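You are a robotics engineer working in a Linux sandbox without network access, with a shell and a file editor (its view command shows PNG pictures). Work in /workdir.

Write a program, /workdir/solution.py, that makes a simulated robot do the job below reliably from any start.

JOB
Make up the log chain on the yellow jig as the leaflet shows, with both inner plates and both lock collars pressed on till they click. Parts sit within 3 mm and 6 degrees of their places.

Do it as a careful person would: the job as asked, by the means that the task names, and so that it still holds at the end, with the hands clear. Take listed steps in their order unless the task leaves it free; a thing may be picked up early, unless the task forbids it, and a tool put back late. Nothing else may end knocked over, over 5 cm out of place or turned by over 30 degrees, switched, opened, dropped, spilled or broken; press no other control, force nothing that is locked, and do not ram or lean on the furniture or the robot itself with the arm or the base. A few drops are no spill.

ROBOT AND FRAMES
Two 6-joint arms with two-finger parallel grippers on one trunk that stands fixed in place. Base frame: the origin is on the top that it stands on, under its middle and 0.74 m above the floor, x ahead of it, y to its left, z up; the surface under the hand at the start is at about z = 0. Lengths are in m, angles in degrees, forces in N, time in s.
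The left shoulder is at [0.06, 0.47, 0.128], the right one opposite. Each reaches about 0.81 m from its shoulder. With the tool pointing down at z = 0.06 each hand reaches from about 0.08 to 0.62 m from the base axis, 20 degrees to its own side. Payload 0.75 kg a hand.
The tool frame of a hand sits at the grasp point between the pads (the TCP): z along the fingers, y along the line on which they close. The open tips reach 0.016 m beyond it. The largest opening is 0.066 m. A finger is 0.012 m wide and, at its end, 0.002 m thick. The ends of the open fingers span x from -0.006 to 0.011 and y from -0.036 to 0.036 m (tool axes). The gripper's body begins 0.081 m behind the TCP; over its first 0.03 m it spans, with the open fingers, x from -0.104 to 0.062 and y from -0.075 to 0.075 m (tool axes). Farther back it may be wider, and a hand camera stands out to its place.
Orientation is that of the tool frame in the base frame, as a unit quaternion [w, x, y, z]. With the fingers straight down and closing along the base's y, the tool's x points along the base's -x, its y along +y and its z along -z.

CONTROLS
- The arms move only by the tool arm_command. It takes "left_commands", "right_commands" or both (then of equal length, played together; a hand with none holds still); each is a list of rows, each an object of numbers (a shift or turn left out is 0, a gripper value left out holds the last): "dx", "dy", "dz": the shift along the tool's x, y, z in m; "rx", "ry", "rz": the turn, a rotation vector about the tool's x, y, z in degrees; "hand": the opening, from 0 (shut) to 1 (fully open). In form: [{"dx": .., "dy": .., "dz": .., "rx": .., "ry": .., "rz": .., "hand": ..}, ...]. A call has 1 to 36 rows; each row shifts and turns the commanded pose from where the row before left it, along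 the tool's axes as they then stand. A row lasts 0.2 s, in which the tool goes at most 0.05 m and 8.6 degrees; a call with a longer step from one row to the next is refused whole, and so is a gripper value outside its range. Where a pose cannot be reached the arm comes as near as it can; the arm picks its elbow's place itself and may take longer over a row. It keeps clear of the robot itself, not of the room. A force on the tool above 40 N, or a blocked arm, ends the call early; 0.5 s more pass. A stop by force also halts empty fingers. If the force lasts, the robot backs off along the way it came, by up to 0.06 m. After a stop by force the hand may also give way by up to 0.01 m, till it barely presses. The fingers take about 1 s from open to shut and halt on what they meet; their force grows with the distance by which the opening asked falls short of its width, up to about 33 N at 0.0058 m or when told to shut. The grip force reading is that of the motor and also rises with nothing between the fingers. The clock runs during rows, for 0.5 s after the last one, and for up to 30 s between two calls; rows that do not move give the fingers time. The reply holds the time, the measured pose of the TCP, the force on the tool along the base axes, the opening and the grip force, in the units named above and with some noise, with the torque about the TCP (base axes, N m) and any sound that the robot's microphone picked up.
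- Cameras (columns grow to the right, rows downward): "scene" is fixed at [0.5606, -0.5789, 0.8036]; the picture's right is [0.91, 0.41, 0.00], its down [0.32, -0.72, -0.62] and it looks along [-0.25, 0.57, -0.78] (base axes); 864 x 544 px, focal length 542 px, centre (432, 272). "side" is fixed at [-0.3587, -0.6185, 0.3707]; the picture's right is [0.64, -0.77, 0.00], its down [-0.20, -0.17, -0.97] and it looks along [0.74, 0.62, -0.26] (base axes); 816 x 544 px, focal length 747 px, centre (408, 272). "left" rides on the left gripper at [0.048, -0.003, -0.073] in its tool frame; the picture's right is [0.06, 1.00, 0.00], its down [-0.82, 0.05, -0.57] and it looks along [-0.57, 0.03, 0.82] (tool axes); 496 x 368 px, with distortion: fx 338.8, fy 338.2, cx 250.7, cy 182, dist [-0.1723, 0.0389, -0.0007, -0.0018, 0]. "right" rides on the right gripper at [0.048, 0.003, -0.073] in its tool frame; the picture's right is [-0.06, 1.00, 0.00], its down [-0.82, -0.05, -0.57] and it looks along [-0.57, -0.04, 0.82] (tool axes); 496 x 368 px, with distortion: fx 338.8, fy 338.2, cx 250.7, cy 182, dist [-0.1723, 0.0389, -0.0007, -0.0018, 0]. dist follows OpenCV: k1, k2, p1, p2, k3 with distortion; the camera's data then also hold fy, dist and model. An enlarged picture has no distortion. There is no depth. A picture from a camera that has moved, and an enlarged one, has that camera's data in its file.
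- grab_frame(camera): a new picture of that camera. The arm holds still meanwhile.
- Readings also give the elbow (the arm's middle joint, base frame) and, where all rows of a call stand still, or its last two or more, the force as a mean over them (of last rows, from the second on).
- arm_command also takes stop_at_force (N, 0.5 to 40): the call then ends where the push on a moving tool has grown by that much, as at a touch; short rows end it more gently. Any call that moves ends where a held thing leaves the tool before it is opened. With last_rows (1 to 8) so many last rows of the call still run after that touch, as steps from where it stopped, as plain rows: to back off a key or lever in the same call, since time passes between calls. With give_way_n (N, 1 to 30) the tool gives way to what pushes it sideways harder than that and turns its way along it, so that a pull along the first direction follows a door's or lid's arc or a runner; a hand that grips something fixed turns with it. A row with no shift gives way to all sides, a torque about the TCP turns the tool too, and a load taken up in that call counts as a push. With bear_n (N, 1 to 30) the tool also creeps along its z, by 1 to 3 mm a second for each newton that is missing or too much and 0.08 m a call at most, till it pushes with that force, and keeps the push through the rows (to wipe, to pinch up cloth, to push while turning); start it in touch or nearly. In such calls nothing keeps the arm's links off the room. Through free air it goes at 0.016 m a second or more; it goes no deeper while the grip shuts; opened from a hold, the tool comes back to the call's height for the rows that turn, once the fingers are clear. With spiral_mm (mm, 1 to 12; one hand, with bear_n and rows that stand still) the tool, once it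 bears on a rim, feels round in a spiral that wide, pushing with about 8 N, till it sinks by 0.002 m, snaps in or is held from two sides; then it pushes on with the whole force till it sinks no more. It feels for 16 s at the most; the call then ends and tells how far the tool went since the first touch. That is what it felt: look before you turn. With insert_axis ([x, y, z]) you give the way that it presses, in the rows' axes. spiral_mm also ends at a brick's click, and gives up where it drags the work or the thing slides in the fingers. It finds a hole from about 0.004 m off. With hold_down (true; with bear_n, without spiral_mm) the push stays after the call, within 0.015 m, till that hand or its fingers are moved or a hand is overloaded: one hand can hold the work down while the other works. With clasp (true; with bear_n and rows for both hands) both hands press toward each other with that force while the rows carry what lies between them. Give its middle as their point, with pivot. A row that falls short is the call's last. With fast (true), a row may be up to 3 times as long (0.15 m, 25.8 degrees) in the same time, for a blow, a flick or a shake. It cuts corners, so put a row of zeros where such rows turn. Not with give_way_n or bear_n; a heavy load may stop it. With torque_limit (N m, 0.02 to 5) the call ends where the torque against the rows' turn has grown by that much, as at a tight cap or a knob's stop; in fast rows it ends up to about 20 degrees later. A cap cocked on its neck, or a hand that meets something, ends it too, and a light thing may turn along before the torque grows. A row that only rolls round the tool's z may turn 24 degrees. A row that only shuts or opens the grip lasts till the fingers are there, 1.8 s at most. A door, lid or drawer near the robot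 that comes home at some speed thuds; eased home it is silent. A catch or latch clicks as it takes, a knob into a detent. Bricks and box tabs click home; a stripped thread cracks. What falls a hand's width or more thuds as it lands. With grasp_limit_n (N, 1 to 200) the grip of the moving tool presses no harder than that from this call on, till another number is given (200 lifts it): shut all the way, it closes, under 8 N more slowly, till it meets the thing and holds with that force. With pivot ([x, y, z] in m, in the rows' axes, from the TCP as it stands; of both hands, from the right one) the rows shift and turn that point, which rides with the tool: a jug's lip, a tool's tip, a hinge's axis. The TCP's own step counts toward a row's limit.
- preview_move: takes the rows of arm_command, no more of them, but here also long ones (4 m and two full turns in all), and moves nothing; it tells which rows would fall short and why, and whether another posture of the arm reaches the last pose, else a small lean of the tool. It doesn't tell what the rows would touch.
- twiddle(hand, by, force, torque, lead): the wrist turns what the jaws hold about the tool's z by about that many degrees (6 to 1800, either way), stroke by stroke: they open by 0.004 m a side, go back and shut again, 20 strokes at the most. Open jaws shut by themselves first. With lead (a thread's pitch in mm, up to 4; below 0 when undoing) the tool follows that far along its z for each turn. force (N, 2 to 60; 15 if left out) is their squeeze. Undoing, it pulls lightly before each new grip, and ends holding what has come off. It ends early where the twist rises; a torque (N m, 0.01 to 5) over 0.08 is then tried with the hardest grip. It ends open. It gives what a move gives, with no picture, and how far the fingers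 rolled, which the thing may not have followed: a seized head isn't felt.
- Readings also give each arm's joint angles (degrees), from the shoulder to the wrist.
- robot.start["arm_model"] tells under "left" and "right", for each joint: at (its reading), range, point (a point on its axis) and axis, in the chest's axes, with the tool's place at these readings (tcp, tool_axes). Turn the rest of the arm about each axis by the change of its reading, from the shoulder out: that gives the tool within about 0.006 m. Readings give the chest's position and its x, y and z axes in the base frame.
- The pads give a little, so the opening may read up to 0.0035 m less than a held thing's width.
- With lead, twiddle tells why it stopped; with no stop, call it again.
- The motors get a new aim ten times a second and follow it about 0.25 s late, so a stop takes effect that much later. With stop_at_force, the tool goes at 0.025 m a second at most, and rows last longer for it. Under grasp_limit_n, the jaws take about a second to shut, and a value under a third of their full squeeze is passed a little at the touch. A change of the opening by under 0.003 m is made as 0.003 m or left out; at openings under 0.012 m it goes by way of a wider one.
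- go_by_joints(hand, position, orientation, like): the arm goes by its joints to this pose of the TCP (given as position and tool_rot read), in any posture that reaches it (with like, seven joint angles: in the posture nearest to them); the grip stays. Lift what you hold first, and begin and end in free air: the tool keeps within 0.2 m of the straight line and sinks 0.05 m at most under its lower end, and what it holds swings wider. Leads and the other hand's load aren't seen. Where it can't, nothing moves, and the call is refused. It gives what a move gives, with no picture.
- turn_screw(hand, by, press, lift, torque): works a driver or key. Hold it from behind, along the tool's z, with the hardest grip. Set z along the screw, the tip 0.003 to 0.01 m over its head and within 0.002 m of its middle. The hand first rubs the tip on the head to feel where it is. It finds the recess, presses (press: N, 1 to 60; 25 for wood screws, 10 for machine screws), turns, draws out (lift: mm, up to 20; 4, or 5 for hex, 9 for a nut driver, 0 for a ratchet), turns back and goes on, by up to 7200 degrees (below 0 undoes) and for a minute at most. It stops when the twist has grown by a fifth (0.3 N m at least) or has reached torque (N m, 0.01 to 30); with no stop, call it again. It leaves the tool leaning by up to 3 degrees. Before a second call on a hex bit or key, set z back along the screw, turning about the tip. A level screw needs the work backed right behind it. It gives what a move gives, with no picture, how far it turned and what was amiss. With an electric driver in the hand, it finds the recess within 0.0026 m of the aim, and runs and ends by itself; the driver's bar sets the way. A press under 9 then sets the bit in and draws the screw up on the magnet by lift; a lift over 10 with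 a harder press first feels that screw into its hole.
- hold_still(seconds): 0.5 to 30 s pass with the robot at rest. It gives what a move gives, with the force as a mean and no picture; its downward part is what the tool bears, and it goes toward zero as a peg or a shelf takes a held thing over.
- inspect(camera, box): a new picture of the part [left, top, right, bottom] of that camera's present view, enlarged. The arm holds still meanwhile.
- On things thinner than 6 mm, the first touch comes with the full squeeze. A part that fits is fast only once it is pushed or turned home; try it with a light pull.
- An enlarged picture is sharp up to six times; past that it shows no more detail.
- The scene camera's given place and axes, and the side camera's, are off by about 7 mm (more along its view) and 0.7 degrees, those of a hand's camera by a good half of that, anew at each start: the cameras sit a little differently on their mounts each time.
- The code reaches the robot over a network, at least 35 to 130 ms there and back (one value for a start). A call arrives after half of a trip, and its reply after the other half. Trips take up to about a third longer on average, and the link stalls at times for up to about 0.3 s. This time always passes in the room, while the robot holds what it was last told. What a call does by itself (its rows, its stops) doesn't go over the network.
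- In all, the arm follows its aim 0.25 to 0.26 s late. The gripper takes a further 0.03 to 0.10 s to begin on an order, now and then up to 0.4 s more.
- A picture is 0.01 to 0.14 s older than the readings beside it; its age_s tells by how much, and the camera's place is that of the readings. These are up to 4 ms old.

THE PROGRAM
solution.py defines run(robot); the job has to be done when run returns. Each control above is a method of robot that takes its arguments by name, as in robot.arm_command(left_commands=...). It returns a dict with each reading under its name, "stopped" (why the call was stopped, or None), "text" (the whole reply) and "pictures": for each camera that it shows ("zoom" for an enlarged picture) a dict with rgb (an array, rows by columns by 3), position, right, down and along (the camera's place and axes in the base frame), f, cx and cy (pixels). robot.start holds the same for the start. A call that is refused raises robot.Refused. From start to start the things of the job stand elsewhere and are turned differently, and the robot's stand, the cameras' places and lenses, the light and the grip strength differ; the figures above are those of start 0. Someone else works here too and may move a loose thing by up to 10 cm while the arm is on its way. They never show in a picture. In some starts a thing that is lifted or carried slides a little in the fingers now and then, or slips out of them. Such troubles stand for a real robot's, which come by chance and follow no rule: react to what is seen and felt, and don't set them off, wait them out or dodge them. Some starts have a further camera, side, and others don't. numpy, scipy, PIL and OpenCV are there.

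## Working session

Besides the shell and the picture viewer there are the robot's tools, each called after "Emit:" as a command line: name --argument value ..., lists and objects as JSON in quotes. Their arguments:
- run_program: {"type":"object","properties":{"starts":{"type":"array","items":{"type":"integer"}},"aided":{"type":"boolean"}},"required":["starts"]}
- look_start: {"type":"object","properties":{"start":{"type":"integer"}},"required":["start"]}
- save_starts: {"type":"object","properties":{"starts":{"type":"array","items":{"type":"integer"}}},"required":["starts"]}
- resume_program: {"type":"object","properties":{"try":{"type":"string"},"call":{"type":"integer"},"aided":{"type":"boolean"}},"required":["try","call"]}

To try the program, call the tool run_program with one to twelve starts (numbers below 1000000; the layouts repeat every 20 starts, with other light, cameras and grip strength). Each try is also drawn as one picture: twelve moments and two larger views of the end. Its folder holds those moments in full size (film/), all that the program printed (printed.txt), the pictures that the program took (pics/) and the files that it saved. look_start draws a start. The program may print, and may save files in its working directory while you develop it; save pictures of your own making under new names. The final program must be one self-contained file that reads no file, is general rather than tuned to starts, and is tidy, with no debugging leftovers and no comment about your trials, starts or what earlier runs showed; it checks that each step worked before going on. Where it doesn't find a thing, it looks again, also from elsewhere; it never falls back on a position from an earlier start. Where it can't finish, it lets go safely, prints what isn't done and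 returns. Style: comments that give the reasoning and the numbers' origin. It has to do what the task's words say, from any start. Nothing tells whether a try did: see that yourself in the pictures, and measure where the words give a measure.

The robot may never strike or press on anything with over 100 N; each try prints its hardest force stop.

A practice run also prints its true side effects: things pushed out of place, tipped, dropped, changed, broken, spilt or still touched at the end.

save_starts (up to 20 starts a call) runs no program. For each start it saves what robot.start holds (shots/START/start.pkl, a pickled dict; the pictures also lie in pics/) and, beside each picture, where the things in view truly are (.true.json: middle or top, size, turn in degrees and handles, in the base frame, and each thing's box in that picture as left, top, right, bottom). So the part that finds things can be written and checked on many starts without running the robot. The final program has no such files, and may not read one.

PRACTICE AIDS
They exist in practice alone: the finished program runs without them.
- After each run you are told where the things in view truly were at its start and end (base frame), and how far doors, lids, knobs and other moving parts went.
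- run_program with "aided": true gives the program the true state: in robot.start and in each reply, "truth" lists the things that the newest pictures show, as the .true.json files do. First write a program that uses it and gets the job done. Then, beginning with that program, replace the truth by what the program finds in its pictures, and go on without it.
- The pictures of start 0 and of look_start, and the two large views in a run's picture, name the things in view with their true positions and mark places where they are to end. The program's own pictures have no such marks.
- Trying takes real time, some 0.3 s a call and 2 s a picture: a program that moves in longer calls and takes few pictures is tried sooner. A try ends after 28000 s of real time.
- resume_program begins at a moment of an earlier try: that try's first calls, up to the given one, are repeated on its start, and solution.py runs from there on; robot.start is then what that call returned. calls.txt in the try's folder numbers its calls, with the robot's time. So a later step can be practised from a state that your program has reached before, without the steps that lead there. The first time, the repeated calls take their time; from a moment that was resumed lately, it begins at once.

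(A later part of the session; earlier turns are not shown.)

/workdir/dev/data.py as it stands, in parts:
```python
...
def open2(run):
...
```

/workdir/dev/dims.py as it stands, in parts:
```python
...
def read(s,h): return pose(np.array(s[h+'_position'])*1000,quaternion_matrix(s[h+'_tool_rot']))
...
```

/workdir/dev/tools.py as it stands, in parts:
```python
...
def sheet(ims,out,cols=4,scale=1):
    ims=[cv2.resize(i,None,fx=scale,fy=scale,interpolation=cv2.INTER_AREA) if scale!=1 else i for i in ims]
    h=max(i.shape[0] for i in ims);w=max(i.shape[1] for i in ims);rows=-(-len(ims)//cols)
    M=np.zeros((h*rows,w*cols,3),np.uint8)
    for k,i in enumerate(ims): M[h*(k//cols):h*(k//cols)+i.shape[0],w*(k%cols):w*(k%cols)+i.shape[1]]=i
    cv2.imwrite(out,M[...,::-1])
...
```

```bash
cd /workdir && cat src/c_kin.py src/e_arm.py
```

```text
class Linkage:
    """One arm as its motors read it: waist, shoulder, elbow, forearm roll,
    wrist pitch and wrist roll, the last three meeting in one point."""

    MOVING = [0, 1, 3, 4, 5, 6]          # the robot lists a seventh, fixed joint
    AXES = np.array([Z, Y, Y, Z, Y, Z])

    def __init__(self, start, side):
        model = start["arm_model"][side]
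        chest = pose(np.array(start["chest position"]) * 1000,
                     nearest_rotation(np.array(start["chest axes"]).T))
        points = carry(chest, np.array(model["point"])[self.MOVING] * 1000)
        axes = np.array(model["axis"])[self.MOVING] @ chest[:3, :3].T
        at = np.array(model["at"])[self.MOVING] * DEG
        tool = chest @ pose(np.array(model["tcp"]) * 1000,
                            nearest_rotation(np.array(model["tool_axes"]).T))
        self.shoulder, elbow, wrist = points[1], points[2], points[4]
        upper, fore = elbow - self.shoulder, wrist - elbow
        self.lengths = np.linalg.norm([upper, fore, tool[:3, 3] - wrist], axis=1)
        # Own angles: the heading of the arm's plane, then turns about the axes
        # above, all zero with the arm stretched straight up.
        across = np.cross(Z, unit((wrist - self.shoulder) * [1, 1, 0]))
        own = np.array([Z, across, across, unit(fore), axes[4] * np.sign(axes[4] @ across), tool[:3, 2]])
        self.signs = np.sign(np.sum(own * axes, axis=1))
        self.zeros = self.solve(tool) - self.signs * at
        ends = self.zeros[:, None] + self.signs[:, None] * np.array(model["range"])[self.MOVING] * DEG
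        self.low, self.high = ends.min(axis=1), ends.max(axis=1)

    def angles(self, readings):
        return self.zeros + self.signs * np.array(readings)[self.MOVING] * DEG

    def chain(self, q):
        """The tool's pose, and a point on and the direction of each joint's axis."""
        rotation, point = np.eye(3), self.shoulder
        points, axes = np.empty((6, 3)), np.empty((6, 3))
        for i, length in enumerate((0, self.lengths[0], self.lengths[1], 0, 0, self.lengths[2])):
            points[i], axes[i] = point, rotation @ self.AXES[i]
            rotation = rotation @ turn(self.AXES[i] * q[i])
            point = point + rotation[:, 2] * length
        return pose(point, rotation), points, axes

    def tool(self, q):
        return self.chain(q)[0]

    def jacobian(self, q):
        tool, points, axes = self.chain(q)
        return np.vstack([np.cross(axes, tool[:3, 3] - points).T, axes.T])

    def solve(self, tool):
        """Joint angles (elbow up, wrist bent down) for a pose; None beyond reach."""
        a, b, c = self.lengths
        w = tool[:3, 3] - c * tool[:3, 2] - self.shoulder
        cosine = (w @ w - a * a - b * b) / (2 * a * b)
        if abs(cosine) > 1:
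            return None
        elbow = math.acos(cosine)
        shoulder = math.atan2(math.hypot(w[0], w[1]), w[2]) - math.atan2(b * math.sin(elbow), a + b * cosine)
        r = (turn(Z * heading(w)) @ turn(Y * (shoulder + elbow))).T @ tool[:3, :3]
        return np.array([heading(w), shoulder, elbow, math.atan2(r[1, 2], r[0, 2]),
                         math.acos(np.clip(r[2, 2], -1, 1)), math.atan2(r[2, 1], -r[2, 0])])


class Setback(Exception):
    """A step didn't go as it should; the caller looks again and retries."""


class Lost(Setback):
    """A part is nowhere to be seen."""


class Blocked(Setback):
    """There is no free way to a pose."""


def camera_pose(picture):
    axes = np.column_stack([picture["right"], picture["down"], picture["along"]])
    return pose(np.array(picture["position"]) * 1000, nearest_rotation(axes))


def cautious(information, shift, degrees):
    """A fit's information, allowing for errors that the fit cannot know of."""
    return np.linalg.inv(4 * np.linalg.inv(information + sureness(100, 30)) + np.linalg.inv(sureness(shift, degrees)))


def eased(start, end, pace=6):
    """Values from start to end, a row each: at most `pace` apart, slowly at first and last."""
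    if abs(end - start) < 0.1:
        return [end]
    speeds = np.r_[0.5, np.ones(int(abs(end - start) / pace) + 1), 0.5, 0.2]
    return start + (end - start) * np.cumsum(speeds) / speeds.sum()


RUN_UP = 24                              # mm above its goal from where an exact approach begins
LEANS = ((0, 0), (16, 0), (-16, 0), (0, 15), (0, -15), (32, 0), (-32, 0))


class Arm:
    """One arm with its hand camera. Poses are true ones over the table; joint
    angles are those that the motors read."""

    # What the readings leave out: where the arm's foot stands, an offset in each
    # joint (the waist's is part of the foot's) and how the camera sits on the hand.
    DOUBT = np.r_[40, 40, 8, np.array([0.7, 0.7, 5, 0.01, 1.2, 1.2, 4, 3, 2]) * DEG, [4] * 3, [0.4 * DEG] * 3]
    # The controller keeps the waist from turning over 76.5 degrees towards the trunk.
    INWARD = 74 * DEG
    # How far friction lets each joint trail its aim.
    FRICTION = np.array([0.25, 0.65, 0.35, 0.12, 0.15, 0.35]) * DEG
    # N mm for each radian that a joint is kept off its aim, from the readings when pressing on the table.
    STIFFNESS = np.array([3, 4.2, 2.9, 1.2, 1.2, 0.5]) * 1000 / DEG

    def __init__(self, robot, side):
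        self.robot, self.side = robot, side
        self.outward = 1 if side == "left" else -1
        self.linkage = Linkage(robot.start, side)
        self.take(robot.start)
        self.given_mount = inverse(self.linkage.tool(self.q)) @ camera_pose(robot.start["pictures"][side])
        self.sightings = []
        self.adopt(np.zeros(18))
        self.aim = self.q.copy()
        # In fine moves the aim is off by the sag, by the friction on the way down and by what experience adds.
        self.drag, self.bias = np.zeros(6), np.zeros(6)
        self.held, self.hold, self.in_hand = None, None, None     # a part, by what, and its pose in the tool frame
        self.table, self.parked, self.clicked = None, False, False
        # Room for the lag before each joint's end. The shoulder leans back no farther
        # than over its own foot (a wall may be near), and the elbow is never straight.
        self.low, self.high = self.linkage.low + 4 * DEG, self.linkage.high - 3 * DEG
        self.low[1:5] = np.array([-14, 30, -75, 25]) * DEG
        self.high[3] = 75 * DEG
        self.low[0], self.high[0] = sorted((-self.outward * self.INWARD, self.outward * 45 * DEG))

    # ---- readings and calibration

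    def take(self, reply):
        """Joint angles from all readings: the tool's place is finer than the angles' 0.1 degrees."""
        def reading(name):
            return np.array(reply[f"{self.side}_{name}"])

        q = self.linkage.angles(reading("joint angles"))
        tool = self.linkage.tool(q)
        misses = np.r_[reading("position") * 1000 - tool[:3, 3],
                       turn_of(quaternion_matrix(reading("tool_rot")) @ tool[:3, :3].T), np.zeros(6)]
        noise = np.r_[[0.1] * 3, [0.08 * DEG] * 3, [0.05 * DEG] * 6]
        slopes = np.vstack([self.linkage.jacobian(q), np.eye(6)])
        self.q = q + np.linalg.lstsq(slopes / noise[:, None], misses / noise, rcond=None)[0]
        self.gap, self.squeeze = reading("gripper_width") * 1000, reading("grasp_force")
        self.force = reading("force")
        self.reply = reply

    def adopt(self, errors):
        self.errors = errors
        shoulder = pose(self.linkage.shoulder)
        self.foot = shoulder @ pose(errors[:3], errors[3:6]) @ inverse(shoulder)
        self.offsets = errors[6:12]
        self.mount = self.given_mount @ pose(errors[12:15], errors[15:])

    def tool(self, q=None):
        return self.foot @ self.linkage.tool((self.q if q is None else q) + self.offsets)

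    def joints(self, tool):
        """The joint angles for a pose of the tool, or None if it can't be had."""
        q = self.linkage.solve(inverse(self.foot) @ tool)
        if q is None:
            return None
        q = q - self.offsets
        return q if np.all(q > self.low) and np.all(q < self.high) else None

    def misses(self, errors):
        """How far from their known poses the things were seen, in standard deviations."""
        self.adopt(errors)
        return np.array([root @ six((inverse(jig.pose) @ self.tool(q) if jig else np.eye(4)) @ self.mount @ seen)
                         for q, jig, seen, root in self.sightings])

    def learn(self, view, seen_at, information, jig=None):
        """Refit the errors with one more sighting: of the jig or, without one, of
        the fingers, whose frame is the tool's."""
        trust = cautious(information, 0.5, 0.12) if jig else cautious(information, 0.1, 0.3)
        self.sightings.append((self.q, jig, inverse(view.pose) @ seen_at, np.linalg.cholesky(trust).T))
        self.calibrate()

    def calibrate(self):
        errors = self.errors
        for _ in range(4):
            now = self.misses(errors)
            slopes = np.stack([self.misses(errors + step) - now
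                               for step in np.diag(self.DOUBT) * 1e-3], axis=-1) * 1e3
            weight = 1 / np.sqrt(1 + np.sum(now ** 2, axis=1) / 30)
            slopes = np.vstack([(slopes * weight[:, None, None]).reshape(-1, 18), np.eye(18)])
            misses = np.r_[(now * weight[:, None]).ravel(), errors / self.DOUBT]
            errors = errors - np.linalg.lstsq(slopes, misses, rcond=None)[0] * self.DOUBT
        self.adopt(errors)

    # ---- pictures

    def look(self, points=None):
        """A picture, enlarged to take in the given points."""
        box = np.array([[0, 0], [496, 368]])
        if points is not None:
            local = carry(inverse(self.tool() @ self.mount), points)
            flat = local[:, :2] / np.maximum(local[:, 2:], 1)
            # The lens draws a point at radius r in by about 1 / (1 + 0.17 r^2).
            pixels = flat / (1 + 0.17 * np.minimum(np.sum(flat ** 2, axis=1, keepdims=True), 1.5)) * 338 + (250, 183)
            box = np.array([np.clip(pixels.min(axis=0) - 10, 0, box[1] - 90), np.clip(pixels.max(axis=0) + 10, 90, box[1])])
        picture = self.robot.inspect(camera=self.side, box=box.astype(int).ravel().tolist())["pictures"]["zoom"]
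        view = View(picture, self.tool() @ self.mount, self.table)
        view.blinds = hand_at(self.tool(), self.gap)[:1]
        return view

    # ---- motion

    def sag(self, q):
        """The aim that makes up for the arm's weight: about 1.25 degrees in the
        shoulder at half a metre's reach, and 0.6 in the elbow under a level forearm."""
        fore = math.sin(q[1] + q[2])
        return np.array([0, -0.75 * (math.sin(q[1]) + fore), -0.6 * fore, 0, 0, 0]) * DEG

    def command(self, rows):
        try:
            self.take(self.robot.arm_command(**{self.side + "_commands": rows}))
        except self.robot.Refused as refusal:
            self.regain_aim()
            raise Setback(f"a move was refused: {refusal}")
        self.parked = False
        self.clicked |= any(sound in str(self.reply.get("heard")) for sound in ("snap", "click"))
        trouble = self.reply["stopped"] or ("a pose was out of reach" if "out of reach" in self.reply["text"] else None)
        if trouble:
            self.regain_aim()
            raise Setback(trouble)

    def send(self, aims, gap=None):
        """One row for each aim, or more where a row would be too long."""
        rows, last = [], self.aim
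        for aim in aims:
            step = six(inverse(self.linkage.tool(last)) @ self.linkage.tool(aim))
            count = 1 + int(max(np.linalg.norm(step[:3]) / 46, np.linalg.norm(step[3:]) / (8.2 * DEG)))
            tools = [self.linkage.tool(q) for q in np.linspace(last, aim, count + 1)]
            for before, after in zip(tools, tools[1:]):
                step = six(inverse(before) @ after) / np.repeat((1000, DEG), 3)
                rows.append(dict(zip(("dx", "dy", "dz", "rx", "ry", "rz"), step.tolist())))
            last = aim
        if gap is not None:
            rows[0]["hand"] = min(gap / OPENING, 1)
        for i in range(0, len(rows), 36):
            self.command(rows[i:i + 36])
        self.aim = last

    def set_gap(self, gap):
        """Open or shut the fingers. The second row covers the gripper's late start."""
        self.command([{"hand": min(gap / OPENING, 1)}, {}])

    def regain_aim(self):
        """Rows are steps from the commanded pose, which is unknown at first and
        after a stop; a move by joints to where the tool is sets it anew."""
        self.aim = self.q + self.sag(self.q)
        tool = self.linkage.tool(self.aim)
        vector = turn_of(tool)
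        angle = np.linalg.norm(vector)
        try:
            self.take(self.robot.go_by_joints(
                hand=self.side, position=(tool[:3, 3] / 1000).tolist(), like=list(self.reply[self.side + "_joint angles"]),
                orientation=[math.cos(angle / 2), *(unit(vector) * math.sin(angle / 2)).tolist()]))
        except self.robot.Refused:
            self.aim = self.q.copy()

    def reachable(self, tool):
        """Like joints(), without the margins kept in planning."""
        q = self.linkage.solve(inverse(self.foot) @ tool)
        if q is None or q[2] - self.offsets[2] < 24 * DEG:           # the controller stops the elbow at 19
            raise Setback("a pose was out of reach")
        return q - self.offsets

    def aims(self, tools, rising=False):
        """The aims that lead the tool through these poses. On the way up the
        pitching joints trail on their other side, and the rest stand still."""
        drag = self.drag * (0, -1, -1, 0, -1, 0) if rising else self.drag
        return [q + self.sag(q) + drag + self.bias for q in map(self.reachable, tools)]

    def bodies(self, q=None, gap=None):
        """The hand and what it holds."""
        tool = self.tool(q)
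        held = [Body(self.held.shape, tool @ self.in_hand)] if self.held else []
        return hand_at(tool, self.gap if gap is None else gap) + held

    def has_dropped(self):
        """The pads give by up to 3.5 mm; if the fingers have shut farther, they have lost their hold."""
        return self.held is not None and self.gap < self.hold.width - 5

    def above(self, q, height):
        """Joint angles that put the lowest point of hand and load so high, as
        nearly straight above where q has them as the arm can."""
        tool = self.tool(q)
        rise = height - lowest(self.bodies(q))
        outward = unit((tool[:3, 3] - self.linkage.shoulder) * (1, 1, 0))
        for shift in sorted(range(-120, 130, 6), key=abs) if rise > 1 else ():
            higher = self.joints(pose(Z * rise + outward * shift) @ tool)
            if higher is not None:
                return higher
        return q

    def travel(self, goal, room, gap=None, floor=20):
        """Go to these joint angles by the lowest arch that clears everything, if
        need be drawing the hand in or swinging it away from the trunk on the way."""
        least = min(lowest(self.bodies(q)) for q in (self.q, goal))
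        widest = max(self.gap, gap or 0)
        detours = [np.array([swing * self.outward, -tuck, 1.2 * tuck, 0, -0.2 * tuck, 0]) * DEG
                   for tuck, swing in ((0, 0), (15, 0), (0, 15), (30, 0), (15, 30))]
        for detour, height in itertools.product(detours, np.arange(max(least, floor), 300, 12)):
            ends = [self.above(q, height) for q in (self.q, goal)]
            # The wrist does its rolling in the middle, where there is the most room.
            middle = [np.r_[(np.mean(ends, axis=0) + detour)[:5], end[5]] for end in ends] if detour.any() else []
            if self.is_free([ends[0], *middle, ends[1]], room, widest):
                return self.glide([self.q, ends[0], *middle, ends[1], goal], gap)
        raise Blocked("there is no free way")

    def is_free(self, corners, room, gap):
        """Under way the tool may be 14 mm off its path; near the path's ends, where it is slow, less."""
        path = np.vstack([np.linspace(start, end, 2 + int(np.abs(end - start).max() / (2 * DEG)))
                          for start, end in zip(corners, corners[1:])])
        places = np.array([self.tool(q)[:3, 3] for q in path])
        needed = np.minimum(*[room.clearance(self.bodies(path[i], gap)) - 2 + 0.5 * np.linalg.norm(places - places[i], axis=1)
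                              for i in (0, -1)])
        return all(room.clearance(self.bodies(q, gap), 14) >= min(need, 14) and np.all(q > self.low - 3 * DEG)
                   for q, need in zip(path[1:], needed[1:]))

    def glide(self, corners, gap=None):
        """Run along a polyline of joint angles, easing in and out and slowing at its corners."""
        aims = []
        for start, end in zip(corners, corners[1:]):
            step = six(inverse(self.linkage.tool(start)) @ self.linkage.tool(end))
            rows = max(np.linalg.norm(step[:3]) / 42, np.linalg.norm(step[3:]) / (7.6 * DEG), abs(end[5] - start[5]) / (9 * DEG))
            if rows > 0.05:
                speeds = np.r_[0.4, np.ones(math.ceil(rows - 0.5)), 0.4]
                aims += [q + self.sag(q) for q in start + np.outer(np.cumsum(speeds) / speeds.sum(), end - start)]
        self.send(aims + [corners[-1] + self.sag(corners[-1])], gap)
        self.bias = np.zeros(6)

    def miss(self, goal, points):
        """How far sideways these points of the tool frame are from where the goal would put them."""
        return np.linalg.norm((carry(self.tool(), points) - carry(goal, points))[:, :2], axis=1).max()

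    def settle(self, goal, points, tolerance, tries=5, shaft=0):
        """Bring the tool nearer to a pose than friction lets it stop by itself. Coming
        always from above and from the same side, each joint lags by the same amount,
        which the next try makes up for. The last `shaft` mm are straight down."""
        outward = (goal[:3, 3] - self.linkage.shoulder) * (1, 1, 0)
        # The waist sticks within 0.3 degrees and the shoulder within up to 1 (9 mm), either way.
        away = Z * RUN_UP + np.cross(Z, outward) * 1.1 * DEG
        up = [pose(Z * shaft + away * share) @ goal for share in (0, 0.5, 1)[0 if shaft else 1:]]
        down = [pose(Z * shaft + away * share) @ goal for share in (0.75, 0.45, 0.22, 0.08, 0)]
        down += [lifted(goal, height) for height in eased(shaft, 0)]
        q = self.reachable(goal)
        self.drag = self.FRICTION * np.tanh((q - self.reachable(up[-1])) / (0.3 * DEG))
        for attempt in range(tries):
            self.send(self.aims(up, rising=True) + self.aims(down))
            miss, high = self.miss(goal, points), self.tool()[2, 3] - goal[2, 3]
            good = miss < tolerance + 0.1 * attempt and abs(high) < 2
            if not good or tries == 1:
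                # A small miss is partly chance. No joint needs over 2 degrees unless something is in the way.
                self.bias = np.clip(self.bias + (q - self.q) * (1 if miss > 1.5 else 0.7), -2 * DEG, 2 * DEG)
            if good:
                break
        return miss

    def lower(self, start, goal):
        """Go straight down from start to goal. Where it stops short it aims up to 3 mm
        deeper, till the push stands out from the friction. Returns how short it has stayed."""
        self.send(self.aims(lifted(goal, height) for height in eased(start[2, 3] - goal[2, 3], 0)))
        for deeper in (1, 2, 3):
            if self.short_of(goal) < 0.5 or self.force[2] > 8:
                break
            self.send(self.aims([lifted(goal, -deeper)]))
        return self.short_of(goal)

    def short_of(self, goal):
        return self.tool()[2, 3] - goal[2, 3]

    def pushing(self, point, force):
        """What to add to an aim for a straight downward push at a point of the tool frame.
        Just aiming lower would also bend the wrist and push sideways."""
        tool, points, axes = self.linkage.chain(self.q + self.offsets)
        return -np.cross(axes, carry(tool, point) - points)[:, 2] * force / self.STIFFNESS

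    def press(self, goal):
        """Push down ever harder until a click is heard. The reading grows by up to 5 N a step
        and the controller stops the arm at 40 N, so the last step begins under 34 N."""
        aim = self.aims([goal])[0]
        for force in range(9, 40, 3):
            if not self.clicked and self.force[2] < 34:
                self.send([aim + self.pushing(PINCH, force)])

    def wiggle(self, goal, radius, push=0):
        """Circle round a pose and come back to it, so that a bevel finds its hole.
        Friction swallows about 1.5 mm of the radius."""
        shares = np.r_[0.5, np.ones(10), 0.6, 0.3, 0]
        ring = (pose(turn(Z * 40 * DEG * i) @ X * radius * share) @ goal for i, share in enumerate(shares))
        self.send([aim - self.drag * (1, 0, 0, 1, 1, 1) + self.pushing(PINCH, push) for aim in self.aims(ring)])

    def rise(self, height):
        """Go straight up from where the tool is."""
        start = self.tool()
        self.send(self.aims((lifted(start, height - rest) for rest in eased(height, 0, 12)), rising=True))

    def stations(self, point, distance, sight):
        """Joint angles from which the camera sees a point so far away, `sight`
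        degrees from the tool's axis (the fingertips are at 26), and the tool's lean."""
        ray = turn(-Y * sight * DEG) @ Z
        for (pitch, roll), yaw in itertools.product(LEANS, range(0, 360, 20)):
            rotation = turn(Z * yaw * DEG) @ DOWN @ turn(np.array([roll, pitch, 0]) * DEG)
            q = self.joints(pose(point - rotation @ (self.mount[:3, 3] + ray * distance), rotation))
            if q is not None:
                yield q, (pitch, roll)
```

```bash
cd /workdir && cat dev/harness.py dev/boot.py dev/data.py dev/ed.py mk.sh; cat tmp/v1.py; ls; ls runs | tail -30
```

```text
import pickle,time,traceback
np.set_printoptions(precision=2,suppress=True,linewidth=200)
class Log:
    def __init__(s,robot):
        s.f=open('trace.txt','w'); s.r=robot; s.log=[]; s.start=robot.start; s.last=robot.start; s.add('start',{},robot.start); s.Refused=robot.Refused; s.notes=[]; s.truth=robot.start.get('truth')
    def add(s,name,k,r):
        q=dict(r); q['pictures']={c:dict(p,rgb=cv2.imencode('.png',p['rgb'])[1]) for c,p in r.get('pictures',{}).items() if name in('start','inspect','grab_frame')}
        s.log.append((name,k,q))
        if r.get('truth'): s.truth=r['truth']
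    def note(s,*a): s.notes.append((len(s.log)-1,)+a)
    def say(s,*a): print(len(s.log)-1,'%.0fs'%s.last['clock'],*['%.2f'%x if isinstance(x,float) else x for x in a],file=s.f,flush=True)
    def __getattr__(s,name):
        def f(**k):
            r=getattr(s.r,name)(**k)
            s.add(name,k,r)
            if 'left_position' in r: s.last=r
            return r
        return f
    def save(s): pickle.dump(s.log,open('log.pkl','wb'));pickle.dump(s.notes,open('notes.pkl','wb'))
def after(cls,name,hook):
    f=getattr(cls,name)
    def g(*a,**k):
        r=f(*a,**k);hook(r,*a,**k);return r
    setattr(cls,name,g)
after(Arm,'look',lambda v,a,*_:L.note('look',a.side,v.pose,a.tool(),a.gap))
after(Bench,'scene_view',lambda v,*_:v and L.note('scene',v.pose))
after(Bench,'calibrate',lambda r,b,a:(L.note('errors',a.side,a.errors,b.jig.pose,a.table,b.scene.table),L.say('calibrated',a.side,len(a.sightings),np.linalg.norm(a.misses(a.errors),axis=1).max())))
def before(cls,name,hook):
    f=getattr(cls,name)
    def g(*a,**k): hook(*a,**k);return f(*a,**k)
    setattr(cls,name,g)
def traced(name,hook):
    f=globals()[name]
    def g(*a,**k):
        t=time.process_time();r=f(*a,**k);hook(r,time.process_time()-t,*a,**k);return r
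    globals()[name]=g
import inspect as _i,os,sys
def caller(): return _i.stack(0)[3].function
SHARED={id(o):n for n,o in enumerate([JIG,*PARTS,*FIXTURES,*[k.shape for k in PARTS+FIXTURES],*[h for k in PARTS for h in k.holds]])}
SHAREDL=[JIG,*PARTS,*FIXTURES,*[k.shape for k in PARTS+FIXTURES],*[h for k in PARTS for h in k.holds]]
class Pk(pickle.Pickler):
    def persistent_id(s,o):
        if isinstance(o,Log): return 'L'
        if id(o) in SHARED: return SHARED[id(o)]
        if isinstance(o,type) and o.__name__ in globals() and globals()[o.__name__] is o: return 'c'+o.__name__
class Up(pickle.Unpickler):
    def persistent_load(s,i): return L if i=='L' else globals()[i[1:]] if isinstance(i,str) else SHAREDL[i]
def snapshot(bench):
    for a in bench.arms: a.reply={k:v for k,v in a.reply.items() if k!='pictures'}
    bench.scene.gx=bench.scene.gy=None;bench.scene.rgb=None;bench.scene.claimed=None
    Pk(open('state_%d.pkl'%(len(L.log)-1),'wb')).dump(bench)
before(Job,'advance',lambda j,s:(snapshot(j.bench),L.say('=== advance',s[0].kind.name,len(s))))
traced('best_grip',lambda r,t,b,arms,parts,*a,**k:caller()=='best_spot' or L.say('grip',*((r.cost,r.arm.side,r.part.middle.round(),'lean',round(lean_of(r.tool)/DEG),'partlean',round(lean_of(r.part.pose)/DEG),'gap',r.gap,'tips',fingertip_height(r.tool,r.hold.width),'q',(r.arm.joints(r.tool)/DEG).round()) if r else (None,)),'cpu',t))
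traced('best_placing',lambda r,t,*a,**k:caller()=='best_grip' or L.say('placing',r and (round(r.cost,2),r.slot.seat()[:3,3].round())))
traced('best_spot',lambda r,t,*a,**k:L.say('spot',r[:3,3].round(),round(lean_of(r)/DEG),'cpu',t))
after(Arm,'settle',lambda r,a,*x,**k:L.say(' settle',r))
after(Arm,'lower',lambda r,a,s,g,*x,**k:L.say(' lower short',r,'miss',a.miss(g,[PINCH]),'F',a.force))
after(Arm,'wiggle',lambda r,a,g,*x,**k:L.say(' wiggle',x[0],'at',a.tool()[:3,3]-g[:3,3],'F',a.force))
after(Arm,'set_gap',lambda r,a,g:L.say(' gap',g,'->',a.gap,a.squeeze))
after(Job,'check_hand',lambda r,j,a,v,**k:(L.say(' in hand',r,a.in_hand[:3,3],a.in_hand[:3,2]/DEG,'gap',a.gap),L.note('held',a.held.kind.name,a.in_hand)))
after(Job,'check_chain',lambda r,j,v:(L.say(' chain',v.support(j.bench.jig,j.bench.chain)[0],np.array([v.support(p,j.bench.chain)[0] for p in j.bench.chain[-3:]]),'drift',carry(r,j.bench.jig.pose[:3,3]+Z*50)-j.bench.jig.pose[:3,3]-Z*50,turn_of(r)/DEG),L.note('chain',v.pose,[(p.kind.name,p.pose) for p in j.bench.chain])))
def _sight(r,j,a,slot,spin):
    P=carry(a.in_hand,[(x,0,0) for x in (ENDS if slot.kind.period else (0,))]);L.say(' sight off',(carry(a.tool(),P)-carry(r,P)).ravel())
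after(Job,'sight',_sight)
Job.verdict=property(None,lambda j,v:L.say(' verify',v[0],v[1][:3],v[1][3:]/DEG))
after(Bench,'search',lambda r,b,k,n:L.say('found',[(p.middle.round(),round(lean_of(p.pose)/DEG),round(p.score,2)) for p in b.parts(k)]))
def print(*a,**k):
    import builtins
    builtins.print(*a,**k)
    if 'file' not in k and 'L' in globals(): L.say('!!!',*a)
after(Bench,'examine',lambda r,b,v,area,close=False,**k:(L.note('loose',[(p.kind.name,p.pose,p.score,p.evidence) for p in b.loose]),close and L.say(' close',[(p.kind.name[:6],round(p.score-1,2),*p.middle.round(1).tolist(),round(lean_of(p.pose)/DEG)) for p in b.loose if np.all((p.middle[:2]>area[0])&(p.middle[:2]<area[1]))])))
def _add(r,s,name,k,rep):
    t=rep.get('text','')
    if any(w in t for w in('click','thud','crack','sound','hear')) or rep.get('stopped'): s.say('  ##',rep.get('stopped'),[l for l in t.split('\n') if any(w in l for w in('click','thud','crack','sound','hear'))])
after(Log,'add',_add)
traced('best_press',lambda r,t,*a:L.say('press with',r[0].side,'lean',round(lean_of(r[1])/DEG)))
after(Arm,'press',lambda r,a,g:L.say(' pressed',a.clicked,'at',a.tool()[:3,3]-g[:3,3],'F',a.force))
after(Job,'last_look',lambda r,j,g:L.say(' last look',None if r is None else r[:3,3]-g.tool[:3,3]))
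_run=run
RESUME=None
def resumed(L):
    B=Up(open(RESUME,'rb')).load();J=Job(B)
    for a in B.arms: a.clicked=False
    try:
        for slots in leaflet_steps(B): J.fill([s for s in slots if not any(p.kind is s.kind and apart(p.pose[:3,3],s.seat()[:3,3])<10 for p in B.chain)])
    except Setback as e: print('gave up',e)
    J.withdraw()
def run(robot):
    global L
    L=Log(robot);t=time.time();c=time.process_time()
    try: (resumed if RESUME else _run)(L)
    except Exception as e: L.say(traceback.format_exc());print('CRASH',repr(e))
    L.save();print('real %.0f cpu %.0f'%(time.time()-t,time.process_time()-c))
import glob as _g
for _f in sorted(_g.glob('/workdir/src/*.py')): exec(open(_f).read())
exec(open('/workdir/dev/tools.py').read())
def runs13(): return sorted(glob.glob('/workdir/runs/01[23]_start*'),key=lambda r:int(r.split('start')[1]))
def open_run(run):
    log=load(run);notes=pickle.load(open(run+'/notes.pkl','rb'))
    class R: start=log[0][2]
    arms={}
    for n in notes:
        if n[1]=='errors':
            a=Arm(R,n[2]);a.adopt(n[3]);arms[n[2]]=a;jig=n[4]
    return log,notes,arms,jig
def hand_view(log,a,i,q):
    v=View(log[i][2]['pictures']['zoom'],a.tool(q)@a.mount);v.q=q;v.blinds=[Body(finger_shape(66),a.tool(q))];return v
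def true_jig(truth):
    t=[t for t in truth if t['name']=='sanding arbor'][0]
    return pose([t['centre'][0]*1000+50,t['centre'][1]*1000+400,0],-Z*90*DEG)
def true_body(t):
    c=np.array(t['centre'])*1000;S=SHAPES[t['name']];mid=(S.corners.min(0)+S.corners.max(0))/2
    b=Body(S,pose(c,Z*t['yaw']*DEG)@pose(-mid));b.name=t['name'];b.tilt=t['tilt']
    if t['tilt']==0: b.pose[2,3]=t['foot_top_z'][0]*1000
    return b
def all_truth(log,notes):
    seen={}
    for t in log[0][2]['truth']+sum([n[2] for n in notes if n[1]=='scene'],[]): seen[t['name'],round(t['centre'][0]*1000),round(t['centre'][1]*1000)]=t
    return list(seen.values())
def true_jig(truth):
    t=[t for t in truth if t['name']=='sanding arbor'][0]
    return pose([t['centre'][0]*1000+50,t['centre'][1]*1000+405,0],-Z*90*DEG)
def scene_views(log,notes):
    return [View(p,camera_pose(p)) for p in [log[n[0]][2]['pictures']['zoom'] for n in notes if n[1]=='scene']]
NAME={'pin link':PIN_LINK,'bush link':BUSH_LINK,'chain roller':ROLLER,'inner plate':INNER_PLATE,'brass shim':SHIM,'spur plate':SPUR_PLATE,'lock collar':COLLAR}
SHAPES={k:v.shape for k,v in NAME.items()}
def middle(kind,T): return carry(T,(kind.shape.corners.min(0)+kind.shape.corners.max(0))/2)
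def open2(run):
    log=load(run);notes=pickle.load(open(run+'/notes.pkl','rb'));tab={n[2]:n[5] for n in notes if n[1]=='errors'};V={}
    st=[n[6] for n in notes if n[1]=='errors']
    for n in notes:
        if n[1]=='look':
            v=View(log[n[0]][2]['pictures']['zoom'],n[3],tab.get(n[2]));v.blinds=[Body(finger_shape(round(n[5],1)),n[4])];v.side=n[2];V[n[0]]=v
        if n[1]=='scene':
            v=View(log[n[0]][2]['pictures']['zoom'],n[2],st[0] if st else None);v.side='scene';V[n[0]]=v
    jig=[Body(JIG,n[4]) for n in notes if n[1]=='errors']
    return log,notes,V,jig[0] if jig else None
def survey_views(notes,V):
    out=[]
    for n in notes:
        if n[1]=='errors': out+=[V[i] for i in V if n[0]<i<=n[0]+15 and V[i].side==n[2]][:7]
    return out
def state(run,call):
    """bench snapshot at or before a call"""
    class L0: pass
    SH=[JIG,*PARTS,*FIXTURES,*[k.shape for k in PARTS+FIXTURES],*[h for k in PARTS for h in k.holds]]
    class Up(pickle.Unpickler):
        def persistent_load(s,i): return None if i=='L' else globals()[i[1:]] if isinstance(i,str) else SH[i]
    n=max(k for k in (int(f.split('_')[-1][:-4]) for f in glob.glob(run+'/state_*.pkl')) if k<=call)
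    return Up(open(f'{run}/state_{n}.pkl','rb')).load()
def sub(path,old,new):
    path='/workdir/'+path;s=open(path).read(); assert s.count(old)==1,(path,old,s.count(old)); open(path,'w').write(s.replace(old,new))
def cut(path,a,b,new):
    path='/workdir/'+path;s=open(path).read(); assert s.count(a)==1,(a,s.count(a));i=s.index(a);j=s.index(b,i) if b else len(s); open(path,'w').write(s[:i]+new+s[j:])
#!/bin/bash
cd /workdir; cat src/*.py dev/harness.py "$@" > solution.py; python3 -c "import solution"; rm -rf __pycache__
exec(open('/workdir/dev/boot.py').read());exec(open('dev/data.py').read())
run=sys.argv[1];log,notes,V,jig=open2(run);K={k.name:k for k in PARTS};ims=[]
for i in map(int,sys.argv[2:]):
    v=V[i];sc=[jig];held=None
    for n in notes:
        if n[0]==i and n[1]=='held': held=Body(K[n[2]].shape,v.blinds[0].pose@n[3])
    im=overlay(v,[held],1,5,str(i)) if held else v.rgb
    v.rgb=im
    if held: v.blinds.append(held)
    for n in notes:
        if n[0]==i and n[1]=='chain':
            for b in v.blinds: b.pose=n[2]@inverse(v.pose)@b.pose
            v.pose=n[2];sc+=[Body(K[k].shape,p) for k,p in n[3]]
    ims.append(overlay(v,sc,1,5,str(i)))
sheet(ims,'tmp/a.png',3,0.62 if max(i.shape[1] for i in ims)>700 else 1)
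dev
mk.sh
pics
runs
shots
solution.py
src
start0
tmp
013_start3
013_start4
013_start5
013_start7
014_start10
014_start17
014_start19
014_start3
015_start19
015_start8
016_start0
016_start1
016_start2
016_start6
017_start0
017_start1
017_start2
017_start6
018_start10
018_start11
018_start14
018_start15
018_start17
018_start18
018_start19
018_start3
018_start4
018_start5
018_start7
018_start8
```

```bash
cd /workdir && cat dev/tools.py; for s in 3 5; do echo ==== $s; grep -n "" runs/018_start$s/trace.txt | awk -F: '{ $1=""; print }' | grep -E "!!!|===|found|close|verify" | tail -42; done
```

```text
import pickle,glob,os,sys
np.set_printoptions(precision=2,suppress=True,linewidth=200)
def load(run):
    log=pickle.load(open(run+'/log.pkl','rb'))
    for n,k,r in log:
        for p in r.get('pictures',{}).values():
            if 'rgb' in p and p['rgb'].ndim!=3: p['rgb']=cv2.imdecode(p['rgb'],1)
    return log
def given(p): return pose(np.array(p['position'])*1000,nearest_rotation(np.c_[p['right'],p['down'],p['along']]))
def overlay(v,scene,s=1,spacing=4,text=''):
    im=cv2.resize(v.rgb,None,fx=s,fy=s,interpolation=cv2.INTER_CUBIC).copy()
    for b in list(scene):
        _,px,nn,_=v.visible_edges(b,scene,spacing)
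        if not len(px): continue
        wh,w=v.edge_candidates(px,nn,3); g=np.max(w*np.exp(-.5*(wh/.9)**2),axis=1)
        for p,x in zip((px+.5)*s-.5,g): cv2.circle(im,(int(p[0]*16),int(p[1]*16)),int(10+3*s),(0,255,0) if x>.4 else (255,0,0),-1,16,4)
    cv2.putText(im,text,(3,14),0,.45,(255,255,0),1,16)
    return im
def sheet(ims,out,cols=4,scale=1):
    ims=[cv2.resize(i,None,fx=scale,fy=scale,interpolation=cv2.INTER_AREA) if scale!=1 else i for i in ims]
    h=max(i.shape[0] for i in ims);w=max(i.shape[1] for i in ims);rows=-(-len(ims)//cols)
    M=np.zeros((h*rows,w*cols,3),np.uint8)
    for k,i in enumerate(ims): M[h*(k//cols):h*(k//cols)+i.shape[0],w*(k%cols):w*(k%cols)+i.shape[1]]=i
    cv2.imwrite(out,M[...,::-1])
def rectify(v,z,x0,x1,y0,y1,res):
    xs=np.arange(x1,x0,-res);ys=np.arange(y1,y0,-res)
    P=np.stack(np.broadcast_arrays(xs[:,None],ys[None],z),-1)
    return cv2.remap(v.rgb,v.project(P).astype(np.float32),None,cv2.INTER_CUBIC)
==== 3
 392 732s !!! inner plate  stopped in row 6 (left hand)  the held thing left the tool; the commanded pose is now the measured one
 394 735s === advance inner plate 1
 397 744s found [(array([237., -36.,   4.]), 0, 0.88)]
 400 754s  close [('inner ', 0.76, 238.4, -35.9, 2.0, 0)]
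 420 782s  verify 0.78 [-1.87 -0.59  0.94] [ 1.68 -1.12 -0.77]
 420 782s === advance inner plate 1
 444 815s !!! inner plate  it doesn't click
 444 815s === advance inner plate 1
 464 843s !!! inner plate  it doesn't click
 464 843s === advance inner plate 1
 483 868s !!! inner plate  it doesn't click
 483 868s === advance inner plate 1
 483 868s !!! inner plate  it has to be put on anew
 483 868s === advance inner plate 1
 485 870s  close []
 485 870s !!! inner plate  it isn't where it was
 485 870s === advance inner plate 1
 493 892s found [(array([341., 149.,  36.]), 1, np.float64(0.64))]
 495 897s  close []
 495 897s !!! inner plate  it isn't where it was
 495 897s === advance inner plate 1
 503 919s found [(array([341., 149.,  36.]), 1, np.float64(0.65))]
 505 924s  close []
 505 924s !!! inner plate  it isn't where it was
 505 924s === advance inner plate 1
 513 946s found [(array([341., 149.,  36.]), 1, np.float64(0.64))]
 515 951s  close []
 515 951s !!! inner plate  it isn't where it was
 515 951s === advance inner plate 1
 523 972s found [(array([341., 149.,  36.]), 1, np.float64(0.64))]
 525 977s  close []
 525 977s !!! inner plate  it isn't where it was
 525 977s === advance inner plate 1
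 533 998s found [(array([341., 149.,  36.]), 1, np.float64(0.65))]
 535 1002s  close []
 535 1002s !!! inner plate  it isn't where it was
 535 1002s === advance inner plate 1
 543 1025s found [(array([341., 149.,  36.]), 1, np.float64(0.64))]
 545 1030s  close []
 545 1030s !!! inner plate  it isn't where it was
 545 1030s !!! Giving up  it isn't where it was. Not done  inner plate, shim, spur plate, lock collar.
 546 1034s !!! real 2180 cpu 149
==== 5
 324 605s  verify 0.49 [-0.73 -0.88  0.66] [-0.2  -0.59  3.34]
 324 605s === advance inner plate 1
 342 633s !!! inner plate  stopped in row 1 (left hand)  the force on the tool passed its limit at 40 N (the readings are from after the stop); the commanded pose is now the measured one
 343 635s === advance inner plate 1
 368 665s !!! inner plate  it doesn't click
 368 665s === advance inner plate 1
 392 701s !!! inner plate  it doesn't click
 392 701s === advance inner plate 1
 392 701s !!! inner plate  it has to be put on anew
 392 701s === advance inner plate 1
 395 710s  close [('shim', 0.59, 305.3, 59.4, 7.1, 32), ('lock c', 0.73, 432.7, 14.2, 6.0, 0)]
 395 710s !!! inner plate  it isn't where it was
 395 710s === advance inner plate 1
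 403 737s found [(array([343.,  23.,  34.]), 1, np.float64(0.53))]
 405 743s  close [('shim', 0.62, 304.8, 58.4, 7.0, 31)]
 405 743s !!! inner plate  it isn't where it was
 405 743s === advance inner plate 1
 413 767s found [(array([343.,  23.,  34.]), 1, np.float64(0.53))]
 415 773s  close [('shim', 0.64, 305.1, 58.7, 7.0, 31)]
 415 773s !!! inner plate  it isn't where it was
 415 773s === advance inner plate 1
 423 797s found [(array([343.,  23.,  34.]), 1, np.float64(0.53))]
 425 802s  close [('shim', 0.62, 304.9, 58.7, 7.0, 31)]
 425 802s !!! inner plate  it isn't where it was
 425 802s === advance inner plate 1
 433 828s found [(array([343.,  23.,  34.]), 1, np.float64(0.52))]
 435 833s  close [('shim', 0.64, 304.9, 58.5, 7.1, 31)]
 435 833s !!! inner plate  it isn't where it was
 435 833s === advance inner plate 1
 443 858s found [(array([343.,  23.,  34.]), 1, np.float64(0.53))]
 445 863s  close [('shim', 0.65, 304.9, 58.8, 7.1, 31)]
 445 863s !!! inner plate  it isn't where it was
 445 863s === advance inner plate 1
 453 888s found [(array([343.,  23.,  34.]), 1, np.float64(0.53))]
 455 893s  close [('shim', 0.63, 304.8, 58.6, 7.0, 31)]
 455 893s !!! inner plate  it isn't where it was
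 455 893s === advance inner plate 1
 463 918s found [(array([343.,  23.,  34.]), 1, np.float64(0.52))]
 465 924s  close [('shim', 0.62, 305.0, 58.8, 7.0, 31)]
 465 924s !!! inner plate  it isn't where it was
 465 924s !!! Giving up  it isn't where it was. Not done  inner plate, shim, spur plate, lock collar.
 466 929s !!! real 2057 cpu 155
```

```bash
cd /workdir && cat > tmp/w1.py <<'E'
exec(open('/workdir/dev/boot.py').read());exec(open('dev/data.py').read())
ims=[]
for a in sys.argv[1:]:
    r,cs=a.split(':');log,notes,V,jig=open2('runs/'+r)
    for c in map(int,cs.split(',')):
        c=max(k for k in V if k<=c)
        im=V[c].rgb.copy();im=cv2.resize(im,None,fx=500/im.shape[1],fy=500/im.shape[1],interpolation=cv2.INTER_AREA);cv2.putText(im,f'{r} {c}',(3,14),0,.5,(255,0,0),1,16);ims.append(im)
sheet(ims,'tmp/a.png',3)
E
OPENBLAS_NUM_THREADS=1 python3 tmp/w1.py 018_start3:420,485,493 018_start5:324,395,403 018_start19:421 && echo ok
```

```text
ok
```

View /workdir/tmp/a.png

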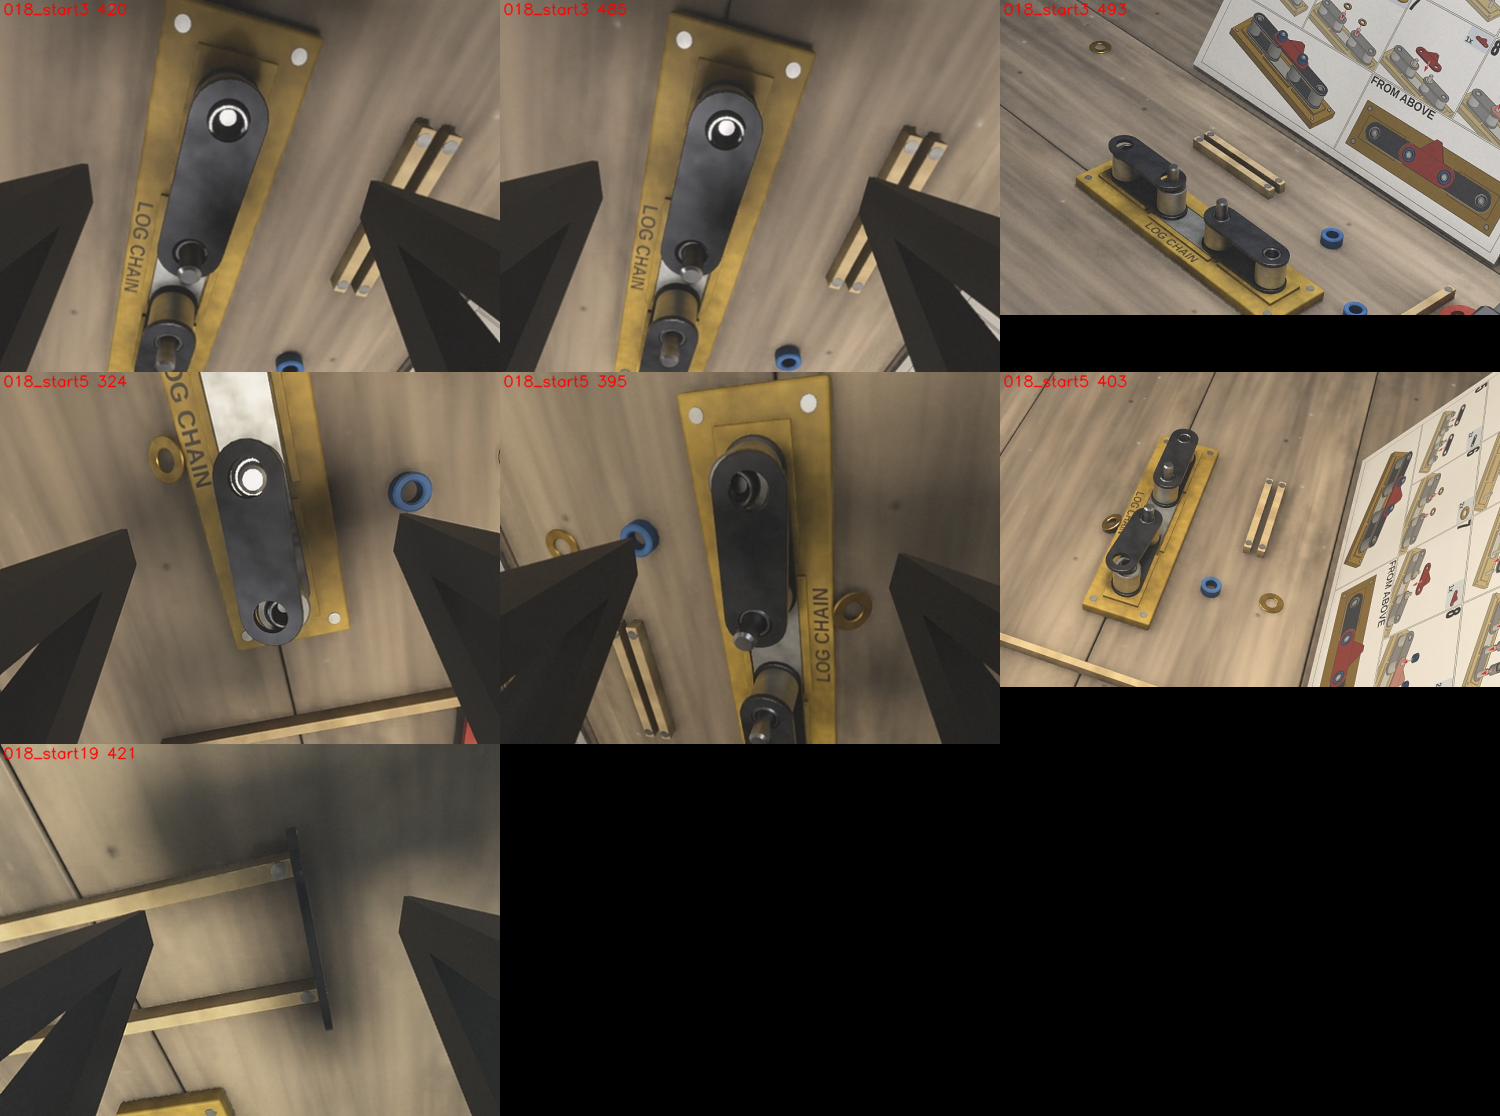

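```bash
cd /workdir && for d in runs/017_* runs/018_*; do echo "== $d"; grep -E "!!!" $d/trace.txt | grep -v -E "real |isn't where it was" | cut -c1-75 | awk '{$3=""; print}' | head -14; done
```

```text
== runs/017_start0
128 232s  bush link: it stops 16 mm short
476 758s  lock collar: stopped in row 1 (right hand): the force on the t
494 777s  lock collar: stopped in row 1 (right hand): the force on the t
512 798s  lock collar: stopped in row 1 (right hand): the force on the t
534 830s  lock collar: stopped in row 1 (right hand): the force on the t
554 852s  lock collar: stopped in row 1 (right hand): the force on the t
== runs/017_start1
86 170s  pin link: it isn't between the fingers
272 465s  inner plate: stopped in row 5 (right hand): the held thing lef
350 596s  inner plate: stopped in row 6 (left hand): the held thing left
376 636s  inner plate: it hasn't gone home
== runs/017_start2
388 684s  shim: the fingers closed to 0 mm
399 710s  shim: the fingers closed to 0 mm
480 838s  lock collar: stopped in row 1 (right hand): the force on the t
503 868s  lock collar: stopped in row 1 (right hand): the force on the t
523 890s  lock collar: stopped in row 1 (right hand): the force on the t
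541 910s  lock collar: stopped in row 1 (right hand): the force on the t
559 930s  lock collar: stopped in row 1 (right hand): the force on the t
== runs/017_start6
106 214s  pin link: it stops 3 mm short
148 281s  bush link: it stops 15 mm short
206 377s  roller: it isn't between the fingers
363 623s  inner plate: it isn't between the fingers
532 917s  lock collar: stopped in row 1 (right hand): the force on the t
551 940s  lock collar: stopped in row 1 (right hand): the force on the t
571 968s  lock collar: stopped in row 1 (right hand): the force on the t
584 994s  lock collar: it stops 7 mm short
603 1016s  lock collar: stopped in row 1 (right hand): the force on the
== runs/018_start10
156 294s  bush link: it stops 15 mm short
190 364s  bush link: it stops 7 mm short
381 677s  shim: it isn't between the fingers
539 940s  The chain is made up; both inner plates and both collars have
== runs/018_start11
179 326s  roller: it isn't between the fingers
415 728s  shim: it isn't between the fingers
== runs/018_start14
261 459s  inner plate: stopped in row 8 (right hand): the held thing lef
353 643s  inner plate: stopped in row 6 (left hand): the held thing left
374 682s  inner plate: stopped in row 7 (left hand): the held thing left
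561 999s  The chain is made up; both inner plates and both collars have
== runs/018_start15
135 253s  bush link: it stops 8 mm short
238 424s  roller: stopped in row 6 (left hand): the held thing left the
529 952s  spur plate: it hasn't gone home
637 1159s  lock collar: it stops 3 mm short
667 1206s  The chain is made up; both inner plates and both collars have
== runs/018_start17
154 279s  bush link: stopped in row 7 (left hand): the held thing left t
186 337s  bush link: it stops 14 mm short
200 366s  bush link: it stops 17 mm short
263 467s  roller: it isn't between the fingers
483 850s  shim: it isn't in its place
514 899s  shim: no grip is free
560 980s  spur plate: it isn't in its place
570 1002s  spur plate: the fingers landed on something, 3 mm too high
578 1015s  spur plate: the fingers landed on something, 4 mm too high
587 1034s  spur plate: the fingers landed on something, 3 mm too high
597 1059s  spur plate: the fingers landed on something, 4 mm too high
604 1075s  spur plate: the fingers landed on something, 4 mm too high
616 1101s  spur plate: the fingers landed on something, 3 mm too high
631 1124s  spur plate: stopped in row 4 (left hand): the held thing left
== runs/018_start18
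396 718s  shim: stopped in row 5 (right hand): the held thing left the t
527 940s  The chain is made up; both inner plates and both collars have
== runs/018_start19
181 343s  bush link: it stops 16 mm short
197 375s  bush link: it stops 19 mm short
201 380s  bush link: a pose was out of reach
233 436s  bush link: it stops 17 mm short
247 462s  bush link: it stops 19 mm short
382 681s  inner plate: the fingers closed to 3 mm
571 1067s  inner plate: stopped in row 9 (left hand): the force on the t
== runs/018_start3
102 196s  pin link: it hasn't gone home
306 561s  inner plate: stopped in row 6 (right hand): the held thing lef
392 732s  inner plate: stopped in row 6 (left hand): the held thing left
444 815s  inner plate: it doesn't click
464 843s  inner plate: it doesn't click
483 868s  inner plate: it doesn't click
483 868s  inner plate: it has to be put on anew
== runs/018_start4
85 172s  pin link: it isn't between the fingers
157 292s  bush link: it stops 12 mm short
180 332s  bush link: it stops 11 mm short
600 1096s  The chain is made up; both inner plates and both collars have
== runs/018_start5
342 633s  inner plate: stopped in row 1 (left hand): the force on the to
368 665s  inner plate: it doesn't click
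392 701s  inner plate: it doesn't click
392 701s  inner plate: it has to be put on anew
== runs/018_start7
418 800s  shim: stopped in row 4 (left hand): the held thing left the to
546 1018s  The chain is made up; both inner plates and both collars have
== runs/018_start8
103 198s  pin link: it hasn't gone home
253 444s  roller: it isn't between the fingers
431 751s  spur plate: stopped in row 6 (right hand): the held thing left
506 935s  spur plate: no spur plate is to be seen
581 1118s  spur plate: no spur plate is to be seen
656 1305s  spur plate: no spur plate is to be seen
656 1305s  Giving up: no spur plate is to be seen. Not done: spur plate,
```

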